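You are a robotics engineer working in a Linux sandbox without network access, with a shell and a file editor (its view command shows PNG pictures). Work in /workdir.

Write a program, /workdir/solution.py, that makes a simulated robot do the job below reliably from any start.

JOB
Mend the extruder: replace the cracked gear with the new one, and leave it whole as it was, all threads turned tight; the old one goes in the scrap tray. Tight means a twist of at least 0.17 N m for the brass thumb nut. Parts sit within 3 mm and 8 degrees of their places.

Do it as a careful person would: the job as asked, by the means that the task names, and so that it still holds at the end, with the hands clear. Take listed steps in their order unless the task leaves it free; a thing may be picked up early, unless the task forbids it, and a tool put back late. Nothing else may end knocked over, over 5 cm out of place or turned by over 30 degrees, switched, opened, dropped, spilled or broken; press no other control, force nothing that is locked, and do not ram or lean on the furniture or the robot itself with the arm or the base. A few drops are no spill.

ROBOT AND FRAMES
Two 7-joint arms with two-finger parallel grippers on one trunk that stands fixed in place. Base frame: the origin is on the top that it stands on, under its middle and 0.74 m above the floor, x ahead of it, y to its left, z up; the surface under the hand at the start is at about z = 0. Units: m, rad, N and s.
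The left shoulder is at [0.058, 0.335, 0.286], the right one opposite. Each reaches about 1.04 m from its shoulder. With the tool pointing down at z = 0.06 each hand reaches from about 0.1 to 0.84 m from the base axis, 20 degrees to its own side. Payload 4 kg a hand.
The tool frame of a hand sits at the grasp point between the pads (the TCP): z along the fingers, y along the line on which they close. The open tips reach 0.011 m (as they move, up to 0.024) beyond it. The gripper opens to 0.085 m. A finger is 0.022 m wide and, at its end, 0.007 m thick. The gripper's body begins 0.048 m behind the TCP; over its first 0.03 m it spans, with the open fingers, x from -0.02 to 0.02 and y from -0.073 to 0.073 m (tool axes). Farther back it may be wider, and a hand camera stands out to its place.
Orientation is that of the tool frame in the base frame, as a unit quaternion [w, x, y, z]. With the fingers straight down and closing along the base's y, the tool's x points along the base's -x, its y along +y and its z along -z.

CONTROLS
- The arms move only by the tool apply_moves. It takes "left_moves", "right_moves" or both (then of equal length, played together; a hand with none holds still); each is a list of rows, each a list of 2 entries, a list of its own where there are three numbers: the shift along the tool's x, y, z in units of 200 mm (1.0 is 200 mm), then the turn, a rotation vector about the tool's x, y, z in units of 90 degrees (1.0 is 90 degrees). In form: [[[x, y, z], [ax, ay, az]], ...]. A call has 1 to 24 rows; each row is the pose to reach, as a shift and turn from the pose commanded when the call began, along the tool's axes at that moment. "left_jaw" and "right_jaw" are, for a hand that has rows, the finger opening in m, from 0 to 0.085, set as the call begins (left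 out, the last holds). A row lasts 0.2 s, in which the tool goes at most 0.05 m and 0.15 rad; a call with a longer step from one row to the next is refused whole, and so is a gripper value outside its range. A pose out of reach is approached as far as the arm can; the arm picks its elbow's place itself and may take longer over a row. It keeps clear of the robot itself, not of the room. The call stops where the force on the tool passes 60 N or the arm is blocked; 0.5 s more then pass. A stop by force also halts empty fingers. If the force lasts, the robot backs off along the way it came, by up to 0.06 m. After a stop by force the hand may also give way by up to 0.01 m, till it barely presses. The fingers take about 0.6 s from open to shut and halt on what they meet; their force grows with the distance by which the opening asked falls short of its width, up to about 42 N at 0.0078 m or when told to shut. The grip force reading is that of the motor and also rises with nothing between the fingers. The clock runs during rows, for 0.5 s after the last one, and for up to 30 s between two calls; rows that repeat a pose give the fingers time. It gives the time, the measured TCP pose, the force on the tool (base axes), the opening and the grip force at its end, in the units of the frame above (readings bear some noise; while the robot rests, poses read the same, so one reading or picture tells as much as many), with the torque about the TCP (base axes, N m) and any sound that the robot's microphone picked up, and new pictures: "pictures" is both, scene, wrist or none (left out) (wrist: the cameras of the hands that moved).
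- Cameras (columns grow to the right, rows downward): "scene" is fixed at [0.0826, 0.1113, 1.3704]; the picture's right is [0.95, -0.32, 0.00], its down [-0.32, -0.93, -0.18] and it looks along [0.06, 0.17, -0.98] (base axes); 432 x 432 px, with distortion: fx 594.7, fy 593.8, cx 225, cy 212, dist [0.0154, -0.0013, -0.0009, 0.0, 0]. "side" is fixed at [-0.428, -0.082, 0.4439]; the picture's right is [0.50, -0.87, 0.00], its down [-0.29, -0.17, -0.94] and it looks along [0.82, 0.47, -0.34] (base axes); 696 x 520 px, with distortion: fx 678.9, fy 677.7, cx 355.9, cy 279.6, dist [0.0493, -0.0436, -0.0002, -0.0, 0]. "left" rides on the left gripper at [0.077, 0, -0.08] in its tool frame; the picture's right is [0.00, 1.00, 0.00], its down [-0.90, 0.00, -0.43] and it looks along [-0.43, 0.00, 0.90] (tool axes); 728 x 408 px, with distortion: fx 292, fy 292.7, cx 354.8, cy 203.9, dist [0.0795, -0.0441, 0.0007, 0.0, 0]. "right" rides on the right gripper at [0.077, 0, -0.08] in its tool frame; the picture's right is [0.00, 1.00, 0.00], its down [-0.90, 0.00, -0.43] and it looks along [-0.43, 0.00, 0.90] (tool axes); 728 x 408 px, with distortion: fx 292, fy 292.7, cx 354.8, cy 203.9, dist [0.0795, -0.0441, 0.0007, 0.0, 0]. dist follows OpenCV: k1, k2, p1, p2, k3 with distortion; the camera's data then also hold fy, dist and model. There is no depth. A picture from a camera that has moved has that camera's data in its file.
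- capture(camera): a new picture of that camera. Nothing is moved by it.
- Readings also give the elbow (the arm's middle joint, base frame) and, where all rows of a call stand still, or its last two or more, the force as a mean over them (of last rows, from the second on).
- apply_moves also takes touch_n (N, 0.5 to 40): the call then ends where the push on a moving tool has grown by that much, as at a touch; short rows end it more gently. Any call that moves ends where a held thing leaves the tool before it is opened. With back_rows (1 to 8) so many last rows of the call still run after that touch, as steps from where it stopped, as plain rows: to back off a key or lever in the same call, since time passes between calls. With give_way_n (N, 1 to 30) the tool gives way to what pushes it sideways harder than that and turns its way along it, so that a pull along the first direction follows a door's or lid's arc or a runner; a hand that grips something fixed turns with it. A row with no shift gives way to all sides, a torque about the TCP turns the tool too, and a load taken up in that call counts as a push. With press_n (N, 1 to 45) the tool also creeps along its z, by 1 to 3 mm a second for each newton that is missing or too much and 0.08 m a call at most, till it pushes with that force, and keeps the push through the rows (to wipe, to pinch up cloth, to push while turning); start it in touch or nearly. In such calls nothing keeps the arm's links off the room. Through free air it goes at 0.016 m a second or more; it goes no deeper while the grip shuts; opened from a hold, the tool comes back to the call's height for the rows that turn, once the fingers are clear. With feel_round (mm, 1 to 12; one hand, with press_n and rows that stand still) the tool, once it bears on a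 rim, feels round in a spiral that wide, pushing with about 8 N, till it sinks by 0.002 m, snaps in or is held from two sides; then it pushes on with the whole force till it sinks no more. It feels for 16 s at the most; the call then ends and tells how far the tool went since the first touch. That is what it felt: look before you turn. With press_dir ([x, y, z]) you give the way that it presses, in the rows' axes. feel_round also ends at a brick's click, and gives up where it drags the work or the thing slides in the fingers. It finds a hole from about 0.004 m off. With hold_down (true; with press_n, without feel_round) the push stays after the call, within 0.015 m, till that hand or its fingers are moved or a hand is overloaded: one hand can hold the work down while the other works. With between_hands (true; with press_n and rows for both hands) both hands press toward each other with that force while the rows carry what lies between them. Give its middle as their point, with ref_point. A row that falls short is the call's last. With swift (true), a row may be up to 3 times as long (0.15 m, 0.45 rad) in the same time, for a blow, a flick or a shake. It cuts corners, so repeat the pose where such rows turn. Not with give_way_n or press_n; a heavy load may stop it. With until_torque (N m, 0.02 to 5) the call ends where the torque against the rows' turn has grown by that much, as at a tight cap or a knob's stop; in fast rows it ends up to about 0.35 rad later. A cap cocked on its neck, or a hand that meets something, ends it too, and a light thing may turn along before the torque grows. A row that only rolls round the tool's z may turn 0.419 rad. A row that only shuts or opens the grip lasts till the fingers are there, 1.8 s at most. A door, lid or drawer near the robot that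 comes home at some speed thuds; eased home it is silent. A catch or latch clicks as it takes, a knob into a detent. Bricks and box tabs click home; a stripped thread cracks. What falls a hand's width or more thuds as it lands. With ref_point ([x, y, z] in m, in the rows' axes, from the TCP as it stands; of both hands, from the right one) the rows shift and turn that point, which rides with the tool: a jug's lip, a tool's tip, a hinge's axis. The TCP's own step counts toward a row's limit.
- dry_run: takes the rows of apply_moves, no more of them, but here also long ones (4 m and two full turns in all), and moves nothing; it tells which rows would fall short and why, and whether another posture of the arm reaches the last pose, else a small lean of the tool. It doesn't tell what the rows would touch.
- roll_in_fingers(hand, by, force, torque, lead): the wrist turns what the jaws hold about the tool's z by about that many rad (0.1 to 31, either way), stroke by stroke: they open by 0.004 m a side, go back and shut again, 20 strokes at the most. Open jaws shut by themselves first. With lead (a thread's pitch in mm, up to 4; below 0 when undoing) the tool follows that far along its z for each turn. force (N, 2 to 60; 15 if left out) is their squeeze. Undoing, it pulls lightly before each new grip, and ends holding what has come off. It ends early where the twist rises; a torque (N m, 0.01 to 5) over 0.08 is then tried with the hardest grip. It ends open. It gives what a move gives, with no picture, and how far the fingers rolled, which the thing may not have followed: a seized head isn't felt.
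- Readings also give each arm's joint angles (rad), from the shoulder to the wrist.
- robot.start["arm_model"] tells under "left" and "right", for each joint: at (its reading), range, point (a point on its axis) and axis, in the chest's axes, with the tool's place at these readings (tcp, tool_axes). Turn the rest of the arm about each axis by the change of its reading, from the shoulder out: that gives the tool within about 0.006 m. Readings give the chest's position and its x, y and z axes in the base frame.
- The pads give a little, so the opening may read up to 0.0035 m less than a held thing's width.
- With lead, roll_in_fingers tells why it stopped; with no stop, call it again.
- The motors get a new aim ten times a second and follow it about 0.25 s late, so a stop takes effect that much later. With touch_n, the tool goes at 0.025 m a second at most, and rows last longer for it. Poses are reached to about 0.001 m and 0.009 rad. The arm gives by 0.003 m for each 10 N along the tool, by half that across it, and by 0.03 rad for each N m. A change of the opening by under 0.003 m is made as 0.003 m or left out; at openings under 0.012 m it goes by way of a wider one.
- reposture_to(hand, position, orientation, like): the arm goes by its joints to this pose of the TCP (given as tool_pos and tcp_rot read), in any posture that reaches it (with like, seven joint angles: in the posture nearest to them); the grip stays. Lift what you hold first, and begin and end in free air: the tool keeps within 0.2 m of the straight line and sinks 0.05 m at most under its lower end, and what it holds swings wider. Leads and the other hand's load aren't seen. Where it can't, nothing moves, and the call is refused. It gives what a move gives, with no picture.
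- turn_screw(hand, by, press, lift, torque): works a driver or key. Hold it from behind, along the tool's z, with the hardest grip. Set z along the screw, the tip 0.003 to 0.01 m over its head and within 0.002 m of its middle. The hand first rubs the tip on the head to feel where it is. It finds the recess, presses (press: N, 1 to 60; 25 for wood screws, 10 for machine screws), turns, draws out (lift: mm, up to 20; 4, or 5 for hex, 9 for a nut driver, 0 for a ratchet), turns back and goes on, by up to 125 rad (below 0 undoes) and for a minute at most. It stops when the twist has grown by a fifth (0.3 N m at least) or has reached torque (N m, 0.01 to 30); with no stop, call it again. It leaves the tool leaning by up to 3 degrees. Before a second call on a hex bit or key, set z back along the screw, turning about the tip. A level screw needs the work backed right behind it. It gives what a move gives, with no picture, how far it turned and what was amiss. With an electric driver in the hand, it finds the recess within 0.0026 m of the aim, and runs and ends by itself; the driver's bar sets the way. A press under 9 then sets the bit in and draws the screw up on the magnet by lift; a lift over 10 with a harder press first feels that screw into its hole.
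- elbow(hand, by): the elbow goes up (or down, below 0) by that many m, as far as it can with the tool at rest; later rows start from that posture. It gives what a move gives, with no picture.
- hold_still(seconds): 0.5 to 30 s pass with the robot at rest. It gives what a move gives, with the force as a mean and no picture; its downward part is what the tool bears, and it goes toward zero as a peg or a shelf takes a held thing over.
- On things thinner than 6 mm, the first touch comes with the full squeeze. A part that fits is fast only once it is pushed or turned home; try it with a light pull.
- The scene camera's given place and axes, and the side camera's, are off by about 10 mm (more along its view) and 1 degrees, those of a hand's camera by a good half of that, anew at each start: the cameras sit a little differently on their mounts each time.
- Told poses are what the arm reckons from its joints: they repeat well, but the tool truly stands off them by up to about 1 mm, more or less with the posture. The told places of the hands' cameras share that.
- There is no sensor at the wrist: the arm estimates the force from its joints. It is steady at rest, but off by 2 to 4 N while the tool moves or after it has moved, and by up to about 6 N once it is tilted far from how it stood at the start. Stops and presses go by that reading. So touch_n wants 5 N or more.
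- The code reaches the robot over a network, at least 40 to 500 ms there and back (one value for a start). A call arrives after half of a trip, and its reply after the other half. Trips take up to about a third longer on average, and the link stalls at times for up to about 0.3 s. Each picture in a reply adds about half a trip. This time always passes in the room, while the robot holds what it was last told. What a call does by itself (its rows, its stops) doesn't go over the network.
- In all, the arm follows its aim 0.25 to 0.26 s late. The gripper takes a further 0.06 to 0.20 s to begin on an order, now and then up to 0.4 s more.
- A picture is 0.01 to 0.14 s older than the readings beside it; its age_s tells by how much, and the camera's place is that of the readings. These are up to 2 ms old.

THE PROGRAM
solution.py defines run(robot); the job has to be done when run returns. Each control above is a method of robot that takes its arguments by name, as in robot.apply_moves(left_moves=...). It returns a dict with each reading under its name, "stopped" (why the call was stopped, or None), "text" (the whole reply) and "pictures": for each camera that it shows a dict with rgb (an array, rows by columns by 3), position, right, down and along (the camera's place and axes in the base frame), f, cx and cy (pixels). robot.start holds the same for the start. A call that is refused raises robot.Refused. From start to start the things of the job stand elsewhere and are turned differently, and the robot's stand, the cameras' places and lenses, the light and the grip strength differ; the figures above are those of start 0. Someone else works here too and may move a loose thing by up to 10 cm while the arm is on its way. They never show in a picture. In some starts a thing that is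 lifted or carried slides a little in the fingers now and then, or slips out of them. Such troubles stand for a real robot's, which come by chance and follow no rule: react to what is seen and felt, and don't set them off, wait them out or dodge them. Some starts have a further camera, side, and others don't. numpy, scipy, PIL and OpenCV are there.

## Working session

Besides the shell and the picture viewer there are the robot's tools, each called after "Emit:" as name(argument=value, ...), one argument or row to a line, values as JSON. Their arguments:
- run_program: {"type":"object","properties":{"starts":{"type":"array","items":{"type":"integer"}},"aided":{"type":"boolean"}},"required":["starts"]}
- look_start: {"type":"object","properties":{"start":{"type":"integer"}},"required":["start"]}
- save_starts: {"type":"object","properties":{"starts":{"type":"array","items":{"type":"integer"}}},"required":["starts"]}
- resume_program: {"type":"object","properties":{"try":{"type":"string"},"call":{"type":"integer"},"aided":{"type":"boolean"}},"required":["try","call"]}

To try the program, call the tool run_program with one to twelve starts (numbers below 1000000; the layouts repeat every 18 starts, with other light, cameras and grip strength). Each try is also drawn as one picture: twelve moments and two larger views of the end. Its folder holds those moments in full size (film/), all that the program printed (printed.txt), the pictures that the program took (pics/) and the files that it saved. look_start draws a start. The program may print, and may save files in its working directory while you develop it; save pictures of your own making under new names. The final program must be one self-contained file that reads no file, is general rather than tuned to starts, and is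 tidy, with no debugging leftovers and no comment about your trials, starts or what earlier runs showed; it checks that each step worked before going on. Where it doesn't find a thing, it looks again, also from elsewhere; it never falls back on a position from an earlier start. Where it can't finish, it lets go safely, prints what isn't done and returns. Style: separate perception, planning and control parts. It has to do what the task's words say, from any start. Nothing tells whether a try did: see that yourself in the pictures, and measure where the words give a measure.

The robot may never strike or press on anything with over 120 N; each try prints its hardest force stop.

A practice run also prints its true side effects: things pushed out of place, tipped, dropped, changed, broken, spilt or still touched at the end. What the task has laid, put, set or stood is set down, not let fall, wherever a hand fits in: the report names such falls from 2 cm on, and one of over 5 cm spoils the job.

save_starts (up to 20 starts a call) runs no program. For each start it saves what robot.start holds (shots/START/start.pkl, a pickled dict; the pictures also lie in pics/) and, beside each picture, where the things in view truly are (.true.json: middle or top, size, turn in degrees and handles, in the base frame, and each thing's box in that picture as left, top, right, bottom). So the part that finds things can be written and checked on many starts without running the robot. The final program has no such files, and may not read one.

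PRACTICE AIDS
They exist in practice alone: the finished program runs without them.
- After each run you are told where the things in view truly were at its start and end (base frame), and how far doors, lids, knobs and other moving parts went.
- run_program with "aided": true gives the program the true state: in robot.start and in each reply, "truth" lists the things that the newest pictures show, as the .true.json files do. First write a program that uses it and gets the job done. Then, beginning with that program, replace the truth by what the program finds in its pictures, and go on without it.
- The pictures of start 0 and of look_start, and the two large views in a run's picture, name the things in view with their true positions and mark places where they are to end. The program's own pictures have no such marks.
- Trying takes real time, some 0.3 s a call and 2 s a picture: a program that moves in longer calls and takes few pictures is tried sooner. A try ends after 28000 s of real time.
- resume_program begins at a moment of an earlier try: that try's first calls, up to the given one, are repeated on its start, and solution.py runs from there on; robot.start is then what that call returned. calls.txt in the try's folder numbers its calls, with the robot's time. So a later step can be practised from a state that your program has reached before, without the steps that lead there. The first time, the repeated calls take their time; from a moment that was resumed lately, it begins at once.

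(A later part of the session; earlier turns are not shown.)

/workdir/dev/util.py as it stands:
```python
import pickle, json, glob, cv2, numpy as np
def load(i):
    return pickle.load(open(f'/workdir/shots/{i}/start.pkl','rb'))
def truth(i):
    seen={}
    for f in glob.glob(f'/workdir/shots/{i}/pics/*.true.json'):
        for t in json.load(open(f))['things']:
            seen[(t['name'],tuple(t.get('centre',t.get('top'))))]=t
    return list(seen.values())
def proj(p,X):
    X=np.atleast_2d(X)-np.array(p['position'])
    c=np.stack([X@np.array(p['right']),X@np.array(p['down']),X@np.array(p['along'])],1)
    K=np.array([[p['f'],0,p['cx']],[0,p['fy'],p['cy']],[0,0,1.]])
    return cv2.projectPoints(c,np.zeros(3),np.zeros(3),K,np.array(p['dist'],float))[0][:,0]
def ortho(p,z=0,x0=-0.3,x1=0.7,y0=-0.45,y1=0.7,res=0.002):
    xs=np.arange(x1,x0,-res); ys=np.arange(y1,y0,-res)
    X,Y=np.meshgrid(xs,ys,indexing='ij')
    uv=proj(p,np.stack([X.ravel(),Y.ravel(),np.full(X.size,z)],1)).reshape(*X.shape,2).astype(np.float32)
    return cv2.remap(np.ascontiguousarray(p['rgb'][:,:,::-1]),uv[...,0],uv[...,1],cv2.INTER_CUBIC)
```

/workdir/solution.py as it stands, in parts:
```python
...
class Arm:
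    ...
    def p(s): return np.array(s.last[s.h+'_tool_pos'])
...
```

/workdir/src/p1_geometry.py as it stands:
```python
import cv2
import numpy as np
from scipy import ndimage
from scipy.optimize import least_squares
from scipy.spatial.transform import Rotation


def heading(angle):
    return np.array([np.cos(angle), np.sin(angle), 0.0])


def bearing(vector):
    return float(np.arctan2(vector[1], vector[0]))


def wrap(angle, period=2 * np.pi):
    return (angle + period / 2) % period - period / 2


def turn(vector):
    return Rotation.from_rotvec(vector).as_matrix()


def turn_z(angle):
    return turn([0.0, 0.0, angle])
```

View /workdir/pics/m1.png

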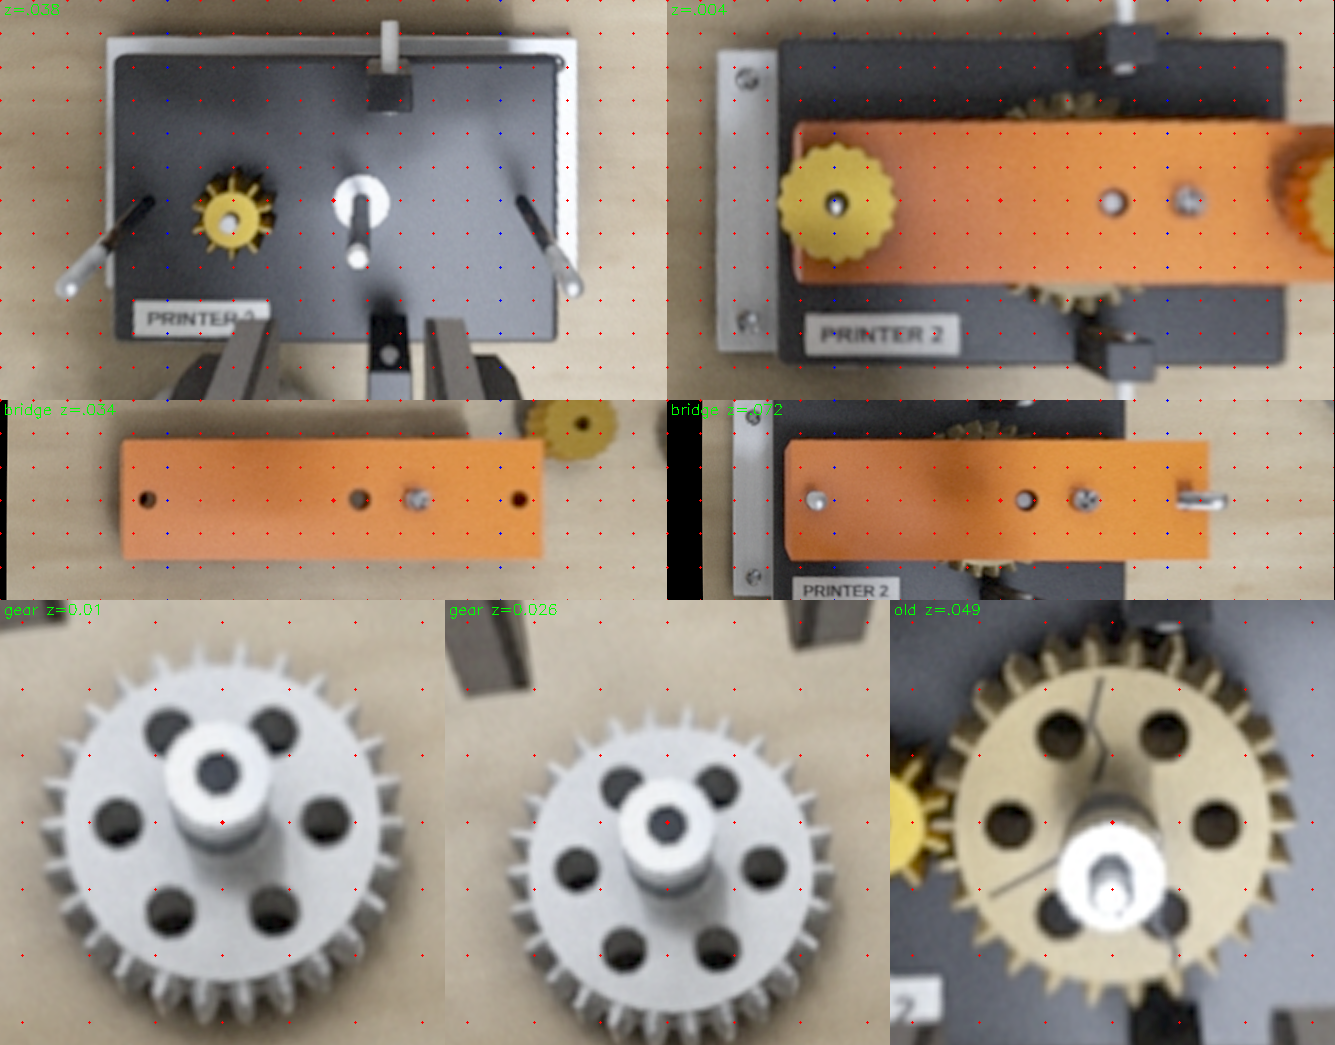

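```bash
cd /workdir
cat > dev/col.py <<'EOF'
import sys; sys.path.insert(0,'/workdir/dev')
from util import *
np.set_printoptions(precision=2,suppress=True,linewidth=200)
def feat(rgb):
    l=np.log(rgb.astype(np.float32)+8); return np.stack([l[...,0]-l[...,1],l[...,2]-l[...,1],l[...,1]],-1)
for i in range(18):
    if i==15: continue
    s=load(i); p=s['pictures']['scene']; F=feat(cv2.GaussianBlur(p['rgb'],(0,0),0.7)); T=truth(i)
    def at(X):
        uv=proj(p,np.array(X,float)).astype(np.float32); return np.median(cv2.remap(F,uv[None,:,0],uv[None,:,1],cv2.INTER_LINEAR)[0],0)
    P=np.array([[x,y,0] for x in np.arange(0,0.3,.01) for y in np.arange(-.1,.4,.01)])
    uv=proj(p,P).astype(np.float32); S=cv2.remap(F,uv[None,:,0],uv[None,:,1],cv2.INTER_LINEAR)[0]
    d=((S[:,None,:2]-S[None,:,:2])**2).sum(-1); k=np.argmax((d<0.05**2).sum(1)); near=S[d[k]<0.08**2]; w=np.median(near,0)
    a=F[...,:2].reshape(-1,2); warm=(F[...,0]-F[...,1]-(w[0]-w[1])).ravel()
    neutral=np.median(F.reshape(-1,3)[(warm<-0.2)&(F[...,2].ravel()>w[2]-0.3)],0)
    ora=np.median(F.reshape(-1,3)[(F[...,0].ravel()-w[0]>0.25)],0)
    print(i,'wood',w,'sd',near.std(0),'share',round(len(near)/len(S),2),'neutral',neutral-w,'orange',ora-w)
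EOF
python3 dev/col.py
```

```text
0 wood [ 0.13 -0.19  5.16] sd [0.02 0.03 0.2 ] share 0.68 neutral [-0.1   0.19  0.12] orange [ 0.3  -0.35 -0.17]
1 wood [ 0.1  -0.22  5.29] sd [0.02 0.03 0.16] share 0.66 neutral [-0.08  0.18  0.04] orange [ 0.3  -0.36 -0.23]
2 wood [ 0.1  -0.23  5.12] sd [0.02 0.02 0.12] share 0.78 neutral [-0.08  0.2  -0.  ] orange [ 0.43 -0.4  -0.47]
3 wood [ 0.1  -0.22  5.13] sd [0.02 0.03 0.18] share 0.56 neutral [-0.09  0.18  0.05] orange [ 0.31 -0.36 -0.27]
4 wood [ 0.11 -0.21  5.24] sd [0.02 0.03 0.2 ] share 0.66 neutral [-0.08  0.19  0.07] orange [ 0.3  -0.37 -0.22]
5 wood [ 0.11 -0.24  5.18] sd [0.02 0.03 0.21] share 0.4 neutral [-0.08  0.18  0.1 ] orange [ 0.28 -0.37 -0.16]
6 wood [-0.1  -0.13  5.27] sd [0.02 0.03 0.16] share 0.54 neutral [-0.09  0.18  0.05] orange [ 0.27 -0.36 -0.14]
7 wood [ 0.13 -0.24  5.22] sd [0.02 0.03 0.13] share 0.74 neutral [-0.08  0.18  0.04] orange [ 0.44 -0.43 -0.59]
8 wood [ 0.1  -0.25  5.13] sd [0.02 0.03 0.15] share 0.58 neutral [-0.08  0.2   0.03] orange [ 0.27 -0.37 -0.14]
9 wood [ 0.09 -0.2   5.12] sd [0.02 0.03 0.17] share 0.66 neutral [-0.08  0.18  0.1 ] orange [ 0.3  -0.35 -0.27]
10 wood [ 0.11 -0.24  5.22] sd [0.02 0.04 0.16] share 0.53 neutral [-0.08  0.19  0.08] orange [ 0.37 -0.29 -0.48]
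11 wood [ 0.11 -0.2   5.11] sd [0.02 0.04 0.23] share 0.43 neutral [-0.08  0.17  0.1 ] orange [ 0.37 -0.23 -0.72]
12 wood [ 0.07 -0.14  5.22] sd [0.02 0.03 0.15] share 0.59 neutral [-0.08  0.16  0.03] orange [ 0.32 -0.22 -0.36]
13 wood [ 0.1  -0.21  5.1 ] sd [0.02 0.03 0.16] share 0.47 neutral [-0.1   0.2   0.19] orange [ 0.33 -0.27 -0.34]
14 wood [ 0.13 -0.23  5.13] sd [0.02 0.03 0.19] share 0.67 neutral [-0.1   0.21  0.11] orange [ 0.35 -0.33 -0.31]
16 wood [ 0.07 -0.17  5.12] sd [0.02 0.03 0.17] share 0.69 neutral [-0.09  0.19  0.15] orange [ 0.28 -0.34 -0.13]
17 wood [-0.02  0.01  5.45] sd [0.02 0.03 0.51] share 0.44 neutral [-0.88 -0.66 -0.29] orange [ 0.33 -0.24 -0.45]
```

```bash
cd /workdir; ls; ls dev src runs
```

```text
dev
pics
runs
shots
solution.py
src
start0
dev:
base.py
col.py
e1.py
e10.py
e11.py
e2.py
e3.py
e4.py
e5.py
e6.py
e7.py
e8.py
e9.py
fit0.py
meas.py
mont.py
util.py
x0.npy

runs:
002_start2
003_start0
004_start0
005_start0
006_start0
007_start0
008_start0
009_start0
010_start0
011_start0
012_start0
013_start0

src:
p1_geometry.py
```

```bash
cd /workdir; cat dev/util.py; echo ------; cat dev/base.py; echo ------; cat dev/fit0.py; echo ------; cat src/p1_geometry.py; echo -----; cat dev/mont.py
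```

```text
import pickle, json, glob, cv2, numpy as np
def load(i):
    return pickle.load(open(f'/workdir/shots/{i}/start.pkl','rb'))
def truth(i):
    seen={}
    for f in glob.glob(f'/workdir/shots/{i}/pics/*.true.json'):
        for t in json.load(open(f))['things']:
            seen[(t['name'],tuple(t.get('centre',t.get('top'))))]=t
    return list(seen.values())
def proj(p,X):
    X=np.atleast_2d(X)-np.array(p['position'])
    c=np.stack([X@np.array(p['right']),X@np.array(p['down']),X@np.array(p['along'])],1)
    K=np.array([[p['f'],0,p['cx']],[0,p['fy'],p['cy']],[0,0,1.]])
    return cv2.projectPoints(c,np.zeros(3),np.zeros(3),K,np.array(p['dist'],float))[0][:,0]
def ortho(p,z=0,x0=-0.3,x1=0.7,y0=-0.45,y1=0.7,res=0.002):
    xs=np.arange(x1,x0,-res); ys=np.arange(y1,y0,-res)
    X,Y=np.meshgrid(xs,ys,indexing='ij')
    uv=proj(p,np.stack([X.ravel(),Y.ravel(),np.full(X.size,z)],1)).reshape(*X.shape,2).astype(np.float32)
    return cv2.remap(np.ascontiguousarray(p['rgb'][:,:,::-1]),uv[...,0],uv[...,1],cv2.INTER_CUBIC)
------
import numpy as np, cv2, pickle, time
from scipy.spatial.transform import Rotation as Rot, Slerp

def quat2R(q):
    return Rot.from_quat([q[1],q[2],q[3],q[0]]).as_matrix()
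def R2quat(R):
    q=Rot.from_matrix(R).as_quat(); return [float(q[3]),float(q[0]),float(q[1]),float(q[2])]
def down(cam_az, tilt=0.0):
    """tool down, camera standing toward azimuth cam_az (deg); tilt about the tool's y"""
    R=Rot.from_euler('z',cam_az-180,degrees=True).as_matrix()@np.diag([-1.,1,-1])
    return R@Rot.from_euler('y',tilt,degrees=True).as_matrix()
class Arm:
    def __init__(s,robot,hand,state):
        s.r=robot; s.h=hand; s.st=state
    @property
    def last(s): return s.st['last']
    @property
    def p(s): return np.array(s.last[s.h+'_tool_pos'])
    @property
    def R(s): return quat2R(s.last[s.h+'_tcp_rot'])
    @property
    def q(s): return np.array(s.last[s.h+'_joint angles'])
    def rows(s,p,R,step=0.04,astep=0.13,spin=None):
        p0,R0=s.p,s.R
        d=R0.T@(np.array(p)-p0)
        rv=Rot.from_matrix(R0.T@R).as_rotvec()
        n=max(1,int(np.ceil(max(np.linalg.norm(d)/step,np.linalg.norm(rv)/astep))))
        return [[(d*k/n/0.2).tolist(),(rv*k/n/(np.pi/2)).tolist()] for k in range(1,n+1)]
    def call(s,rows,jaw=None,**kw):
        kw[s.h+'_moves']=rows
        if jaw is not None: kw[s.h+'_jaw']=jaw
        r=s.r.apply_moves(**kw); s.st['last']=r
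        return r
    def go(s,p,R=None,jaw=None,step=0.04,astep=0.13,**kw):
        if R is None: R=s.R
        for _ in range(5):
            rows=s.rows(p,R,step,astep)
            r=s.call(rows[:24],jaw,**kw)
            if r['stopped']: print('STOP',r['stopped']); break
            if len(rows)<=24: break
        print(s.h,'at',s.p,'err',np.round((s.p-p)*1000,1),'ang',round(np.degrees(Rot.from_matrix(s.R.T@R).magnitude()),2),'q',s.q,'F',r[s.h+'_force'],'open',r[s.h+'_opening'],'t',r['t'])
        return r
    def jaw(s,w,n=1):
        r=s.call([[[0,0,0],[0,0,0]]]*n,w)
        print('jaw',w,r[s.h+'_opening'],r[s.h+'_gripper_force'],'F',r[s.h+'_force'],r['stopped'],r['t'])
        return r
    def dry(s,p,R):
        rows=s.rows(p,R,0.04,0.13)[-24:]
        return s.r.dry_run(**{s.h+'_moves':rows})
    def snap(s,name,cam=None):
        r=s.r.capture(camera=cam or s.h)
        pickle.dump(r,open(name+'.pkl','wb'))
        return r
def things(st,name):
    return [t for t in st['truth'] if t['name']==name]
def brief(r,h='right'):
    keep=[l for l in r['text'].split('\n') if not l.startswith(('left_' if h=='right' else 'right_','chest',h+'_elbow',h+'_tcp'))]
    return ' | '.join(keep)
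def tru(r,name):
    return [(t['centre'],t['yaw'],t['tilt']) for t in r.get('truth',[]) if t['name']==name]
def az_of(R): return np.degrees(np.arctan2(R[1,0],R[0,0]))
def spin(A,deg,dz=0,jaw=None,wait=0,rate=0.4,**kw):
    n=max(1,int(np.ceil(abs(np.radians(deg))/rate)))
    rows=[[[0,0,0],[0,0,0]]]*wait+[[[0,0,dz*k/n/0.2],[0,0,deg*k/n/90]] for k in range(1,n+1)]
    r=A.call(rows,jaw,**kw)
    print('spin',deg,'az',round(az_of(A.R),1),A.p,'F',r['right_force'],'T',r['right_torque'],r['right_opening'],r['right_gripper_force'],r['stopped'],r['t'],[l for l in r['text'].split('\n') if 'sound' in l or 'heard' in l], tru(r,'brass thumb nut')[1:] if kw.get('pictures') else '')
    return r
------
import sys,pickle,glob; sys.path.insert(0,'/workdir/dev')
exec(open('/workdir/src/p1_geometry.py').read())
class View:
    def __init__(s,pic,mount):
        s.rgb=np.asarray(pic['rgb']); s.mount=mount
        s.p0=np.array(pic['position'],float)
        s.R0=Rotation.from_matrix(np.array([pic['right'],pic['down'],pic['along']],float).T).as_matrix()
        s.f=np.array([pic['f'],pic['fy']]); s.c=np.array([pic['cx'],pic['cy']]); s.dist=np.array(pic['dist'],float)
        s.im=cv2.GaussianBlur(s.rgb.astype(np.float32),(0,0),0.6)
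    def pose(s,m=None):
        m=s.mount if m is None else m
        return s.p0+s.R0@m[:3], s.R0@turn(m[3:6])
    def project(s,X,m=None):
        p,R=s.pose(m); c=(X-p)@R
        n=c[...,:2]/c[...,2:]; x,y=n[...,0],n[...,1]; r2=x*x+y*y
        k1,k2,p1,p2,k3=s.dist; g=1+r2*(k1+r2*(k2+r2*k3))
        d=np.stack([x*g+2*p1*x*y+p2*(r2+2*x*x),y*g+p1*(r2+2*y*y)+2*p2*x*y],-1)
        mm=s.mount if m is None else m
        if len(mm)>6: return d*s.f*(1+mm[6])+s.c+mm[7:9]
        return d*s.f+s.c
    def ortho(s,c,yaw,z,hx,hy,res):
        xs=np.arange(-hx,hx,res); ys=np.arange(hy,-hy,-res)
        X,Y=np.meshgrid(xs,ys); P=np.stack([X,Y,0*X],-1)@turn_z(yaw).T+[c[0],c[1],z]
        uv=s.project(P).astype(np.float32)
        return cv2.remap(s.rgb,uv[...,0],uv[...,1],cv2.INTER_CUBIC)
def circle(c,r,n):
    a=np.arange(n)*2*np.pi/n
    return np.c_[c[0]+r*np.cos(a),c[1]+r*np.sin(a),np.full(n,c[2]),-np.sin(a),np.cos(a),0*a]
def line(a,b,n):
    a,b=np.array(a,float),np.array(b,float); t=(np.arange(n)+.5)/n
    return np.c_[a+t[:,None]*(b-a),np.tile((b-a)/np.linalg.norm(b-a),(n,1))]
def edges(v,P,T,L,m):
    uv=v.project(P,m); t=v.project(P+1e-4*T,m)-uv; t/=np.linalg.norm(t,axis=1,keepdims=True)
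    n=np.c_[t[:,1],-t[:,0]]; s=np.arange(-L-1,L+1.01,0.5)
    g=(uv[:,None]+s[None,:,None]*n[:,None]).astype(np.float32)
    pr=cv2.remap(v.im,g[...,0],g[...,1],cv2.INTER_LINEAR)
    d=np.linalg.norm(pr[:,2:]-pr[:,:-2],axis=2); s=s[1:-1]
    k=np.argmax((d*np.exp(-0.5*(s/L)**2))[:,1:-1],1)+1; i=np.arange(len(k))
    a,b,c=d[i,k-1],d[i,k],d[i,k+1]
    ok=(b>=a)&(b>=c)&(b>6)&(uv[:,0]>5)&(uv[:,0]<722)&(uv[:,1]>5)&(uv[:,1]<402)
    off=s[k]+0.25*(a-c)/np.minimum(a-2*b+c,-1e-6)
    return uv+off[:,None]*n,n,ok
def getv(run,name,m):
    r=pickle.load(open(f'/workdir/runs/{run}/{name}.pkl','rb'))
    return View(list(r['pictures'].values())[0],m)
if __name__=='__main__':
    m=np.zeros(6)
    V=[getv('003_start0',n,m) for n in ('a1','a2','a3','a4')]+[getv('005_start0',n,m) for n in ('b0',)]+[getv('011_start0',n,m) for n in ('d3',)]
    def model(g,k):
        R,r,hw,hl=g
        M=[circle((-0.056,0,0.085),R,54),circle((-0.056,0,0.085),r,16),line((-.04,hw,.072),(.04,hw,.072),20),line((-.04,-hw,.072),(.04,-hw,.072),20),circle((0.008,0,0.072),hl,16)]
        if k<5: M+=[circle((0.056,0,0.085),R,54),circle((0.056,0,0.085),r,16)]
        return np.vstack(M)
    x=np.r_[m,0.115,0.212,np.radians(-137),0.0117,0.0027,0.018,0.003]
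    def world(x,k):
        M=model(x[9:],k); R=turn_z(x[8]); return M[:,:3]@R.T+[x[6],x[7],0],M[:,3:]@R.T
    for L in (12,8,5,3,2,2,2):
        E=[edges(v,*world(x,k),L,x[:6]) for k,v in enumerate(V)]
        g0=x[9:].copy()
        def res(x):
            return np.concatenate([(((v.project(world(x,k)[0],x[:6])-e[0])*e[1]).sum(1))[e[2]] for k,(v,e) in enumerate(zip(V,E))]+[(x[9:]-g0)*(1e5 if L>3 else 1)])
        r=least_squares(res,x,loss='cauchy',f_scale=L/4,x_scale=1e-3); x=r.x
        print(L,np.round(x*1000,2),np.median(np.abs(r.fun)).round(2))
    m[:]=x[:6]; np.save('/workdir/dev/x0.npy',x)
    ims=[]
    for k,v in enumerate(V):
        im=cv2.resize(v.rgb[:,:,::-1],None,fx=2,fy=2,interpolation=cv2.INTER_CUBIC)
        uv=v.project(world(x,k)[0])
        for u in uv: cv2.circle(im,tuple(np.round(u*2+.5).astype(int).tolist()),1,(255,0,0),-1)
        ims.append(im[0:760,500:940])
    cv2.imwrite('/workdir/pics/m1.png',np.hstack([ims[k] for k in (2,4,5)]))
------
import cv2
import numpy as np
from scipy import ndimage
from scipy.optimize import least_squares
from scipy.spatial.transform import Rotation


def heading(angle):
    return np.array([np.cos(angle), np.sin(angle), 0.0])


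def bearing(vector):
    return float(np.arctan2(vector[1], vector[0]))


def wrap(angle, period=2 * np.pi):
    return (angle + period / 2) % period - period / 2


def turn(vector):
    return Rotation.from_rotvec(vector).as_matrix()


def turn_z(angle):
    return turn([0.0, 0.0, angle])
-----
import sys, cv2, numpy as np
# mont.py cols scale x0 y0 x1 y1 files...
cols=int(sys.argv[1]); sc=float(sys.argv[2]); x0,y0,x1,y1=map(int,sys.argv[3:7])
ims=[]
for f in sys.argv[7:]:
    im=cv2.imread(f)[y0:y1,x0:x1]
    im=cv2.resize(im,(int((x1-x0)*sc),int((y1-y0)*sc)),interpolation=cv2.INTER_CUBIC if sc>1 else cv2.INTER_AREA)
    cv2.putText(im,f.split('/')[-1][:-4],(3,14),0,0.45,(0,0,255),1)
    ims.append(im)
while len(ims)%cols: ims.append(np.zeros_like(ims[0]))
cv2.imwrite('/workdir/pics/m1.png',np.vstack([np.hstack(ims[i:i+cols]) for i in range(0,len(ims),cols)]))
```

View /workdir/start0/pics/000_scene.png

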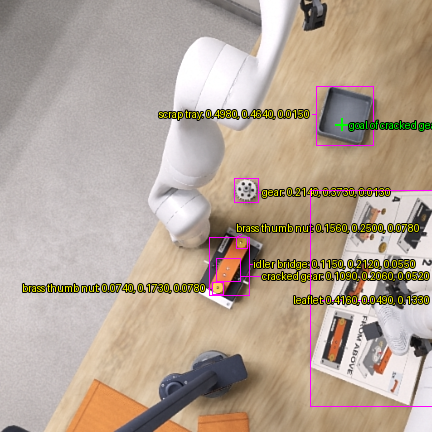

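```bash
cd /workdir; python dev/mont.py 6 0.75 0 0 432 432 $(for i in 0 1 2 3 4 5 6 7 8 9 10 11 12 13 14 16 17; do ls shots/$i/pics/*scene.png; done); ls shots/0/pics; ls runs/011_start0; cat shots/0/pics/*scene.true.json
```

```text
000_left.json
000_left.png
000_left.true.json
000_right.json
000_right.png
000_right.true.json
000_scene.json
000_scene.png
000_scene.true.json
000_side.json
000_side.png
000_side.true.json
calls.txt
d0.pkl
d1.pkl
d10.pkl
d11.pkl
d12.pkl
d13.pkl
d14.pkl
d2.pkl
d3.pkl
d4.pkl
d5.pkl
d6.pkl
d7.pkl
d8.pkl
d9.pkl
film
film.png
pics
printed.txt
solution.py
{"time_s": 0.0, "things": [{"name": "gear", "centre": [0.214, 0.373, 0.013], "size": [0.056, 0.056, 0.026], "yaw": 35.0, "tilt": 0, "foot_top_z": [0.0, 0.026], "box": [234, 178, 258, 202]}, {"name": "idler bridge", "centre": [0.115, 0.212, 0.055], "size": [0.126, 0.036, 0.034], "yaw": -137.0, "tilt": 0, "foot_top_z": [0.038, 0.072], "box": [209, 237, 249, 295]}, {"name": "brass thumb nut", "centre": [0.156, 0.25, 0.078], "size": [0.024, 0.024, 0.014], "yaw": -137.0, "tilt": 0, "foot_top_z": [0.071, 0.085], "box": [236, 237, 247, 248]}, {"name": "brass thumb nut", "centre": [0.074, 0.173, 0.078], "size": [0.024, 0.024, 0.014], "yaw": -137.0, "tilt": 0, "foot_top_z": [0.071, 0.085], "box": [212, 282, 223, 294]}, {"name": "cracked gear", "centre": [0.109, 0.206, 0.052], "size": [0.056, 0.056, 0.026], "yaw": -137.0, "tilt": 0, "foot_top_z": [0.039, 0.065], "box": [216, 258, 240, 281]}, {"name": "tray", "top": [0.498, 0.464, 0.004], "size": [0.114, 0.104], "yaw": -125.0}, {"name": "leaflet", "centre": [0.416, 0.049, 0.133], "size": [0.42, 0.193, 0.265], "yaw": -127.0, "tilt": 0, "foot_top_z": [0.0, 0.265], "box": [310, 190, 451, 406]}, {"name": "scrap tray", "centre": [0.498, 0.464, 0.015], "size":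 [0.12, 0.11, 0.03], "yaw": -125.0, "tilt": 0, "foot_top_z": [0.0, 0.03], "box": [316, 86, 373, 145]}]}
```

View /workdir/pics/m1.png

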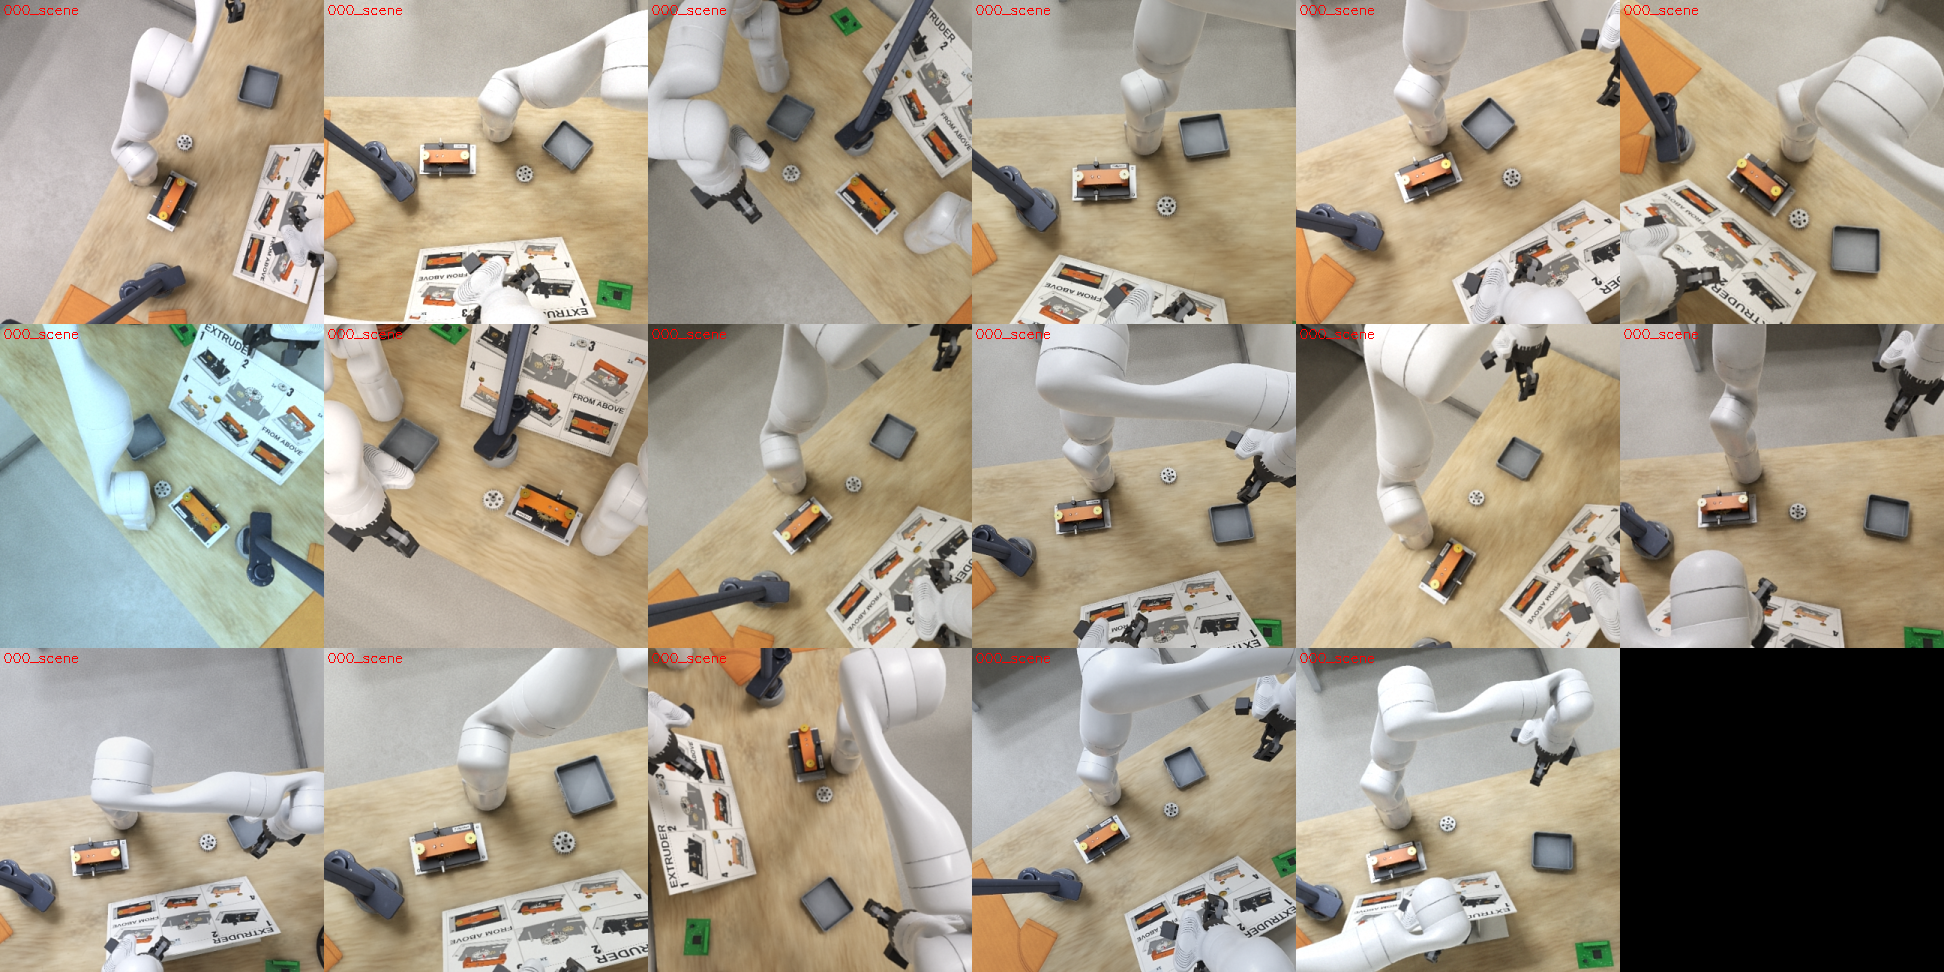

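```bash
cd /workdir; cat > dev/dump.py <<'E'
import pickle,glob,cv2,os,numpy as np
os.makedirs('/workdir/pics/w',exist_ok=True)
for f in sorted(glob.glob('/workdir/runs/0*/*.pkl')):
    r=pickle.load(open(f,'rb'))
    if 'pictures' not in r or not r['pictures']: continue
    for k,p in r['pictures'].items():
        cv2.imwrite('/workdir/pics/w/%s_%s.png'%(f.split('/')[-2][:3],os.path.basename(f)[:-4]),p['rgb'][:,:,::-1])
E
python dev/dump.py; ls pics/w; python dev/mont.py 3 0.85 0 0 728 408 pics/w/003_a1.png pics/w/003_a2.png pics/w/003_a4.png pics/w/006_b3.png pics/w/011_d2.png pics/w/011_d6.png pics/w/011_d9.png pics/w/011_d12.png pics/w/011_d13.png pics/w/012_g0.png pics/w/012_g3.png pics/w/012_g7.png
```

```text
003_a0.png
003_a1.png
003_a2.png
003_a3.png
003_a4.png
004_s.png
005_b0.png
005_b1.png
005_b2_0.png
005_b2_1.png
005_b2_2.png
005_b2_3.png
005_b2_4.png
005_b2_5.png
006_b2_0.png
006_b3.png
007_c0.png
007_c1.png
007_c2.png
007_c3.png
011_d0.png
011_d1.png
011_d10.png
011_d11.png
011_d12.png
011_d13.png
011_d14.png
011_d2.png
011_d3.png
011_d4.png
011_d5.png
011_d6.png
011_d7.png
011_d8.png
011_d9.png
012_g0.png
012_g1.png
012_g10.png
012_g2.png
012_g3.png
012_g4.png
012_g5.png
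012_g6.png
012_g7.png
012_g8.png
012_g9.png
013_h0.png
013_h1.png
013_h2.png
013_h3.png
013_h4.png
013_h5.png
013_h6.png
013_h7.png
```

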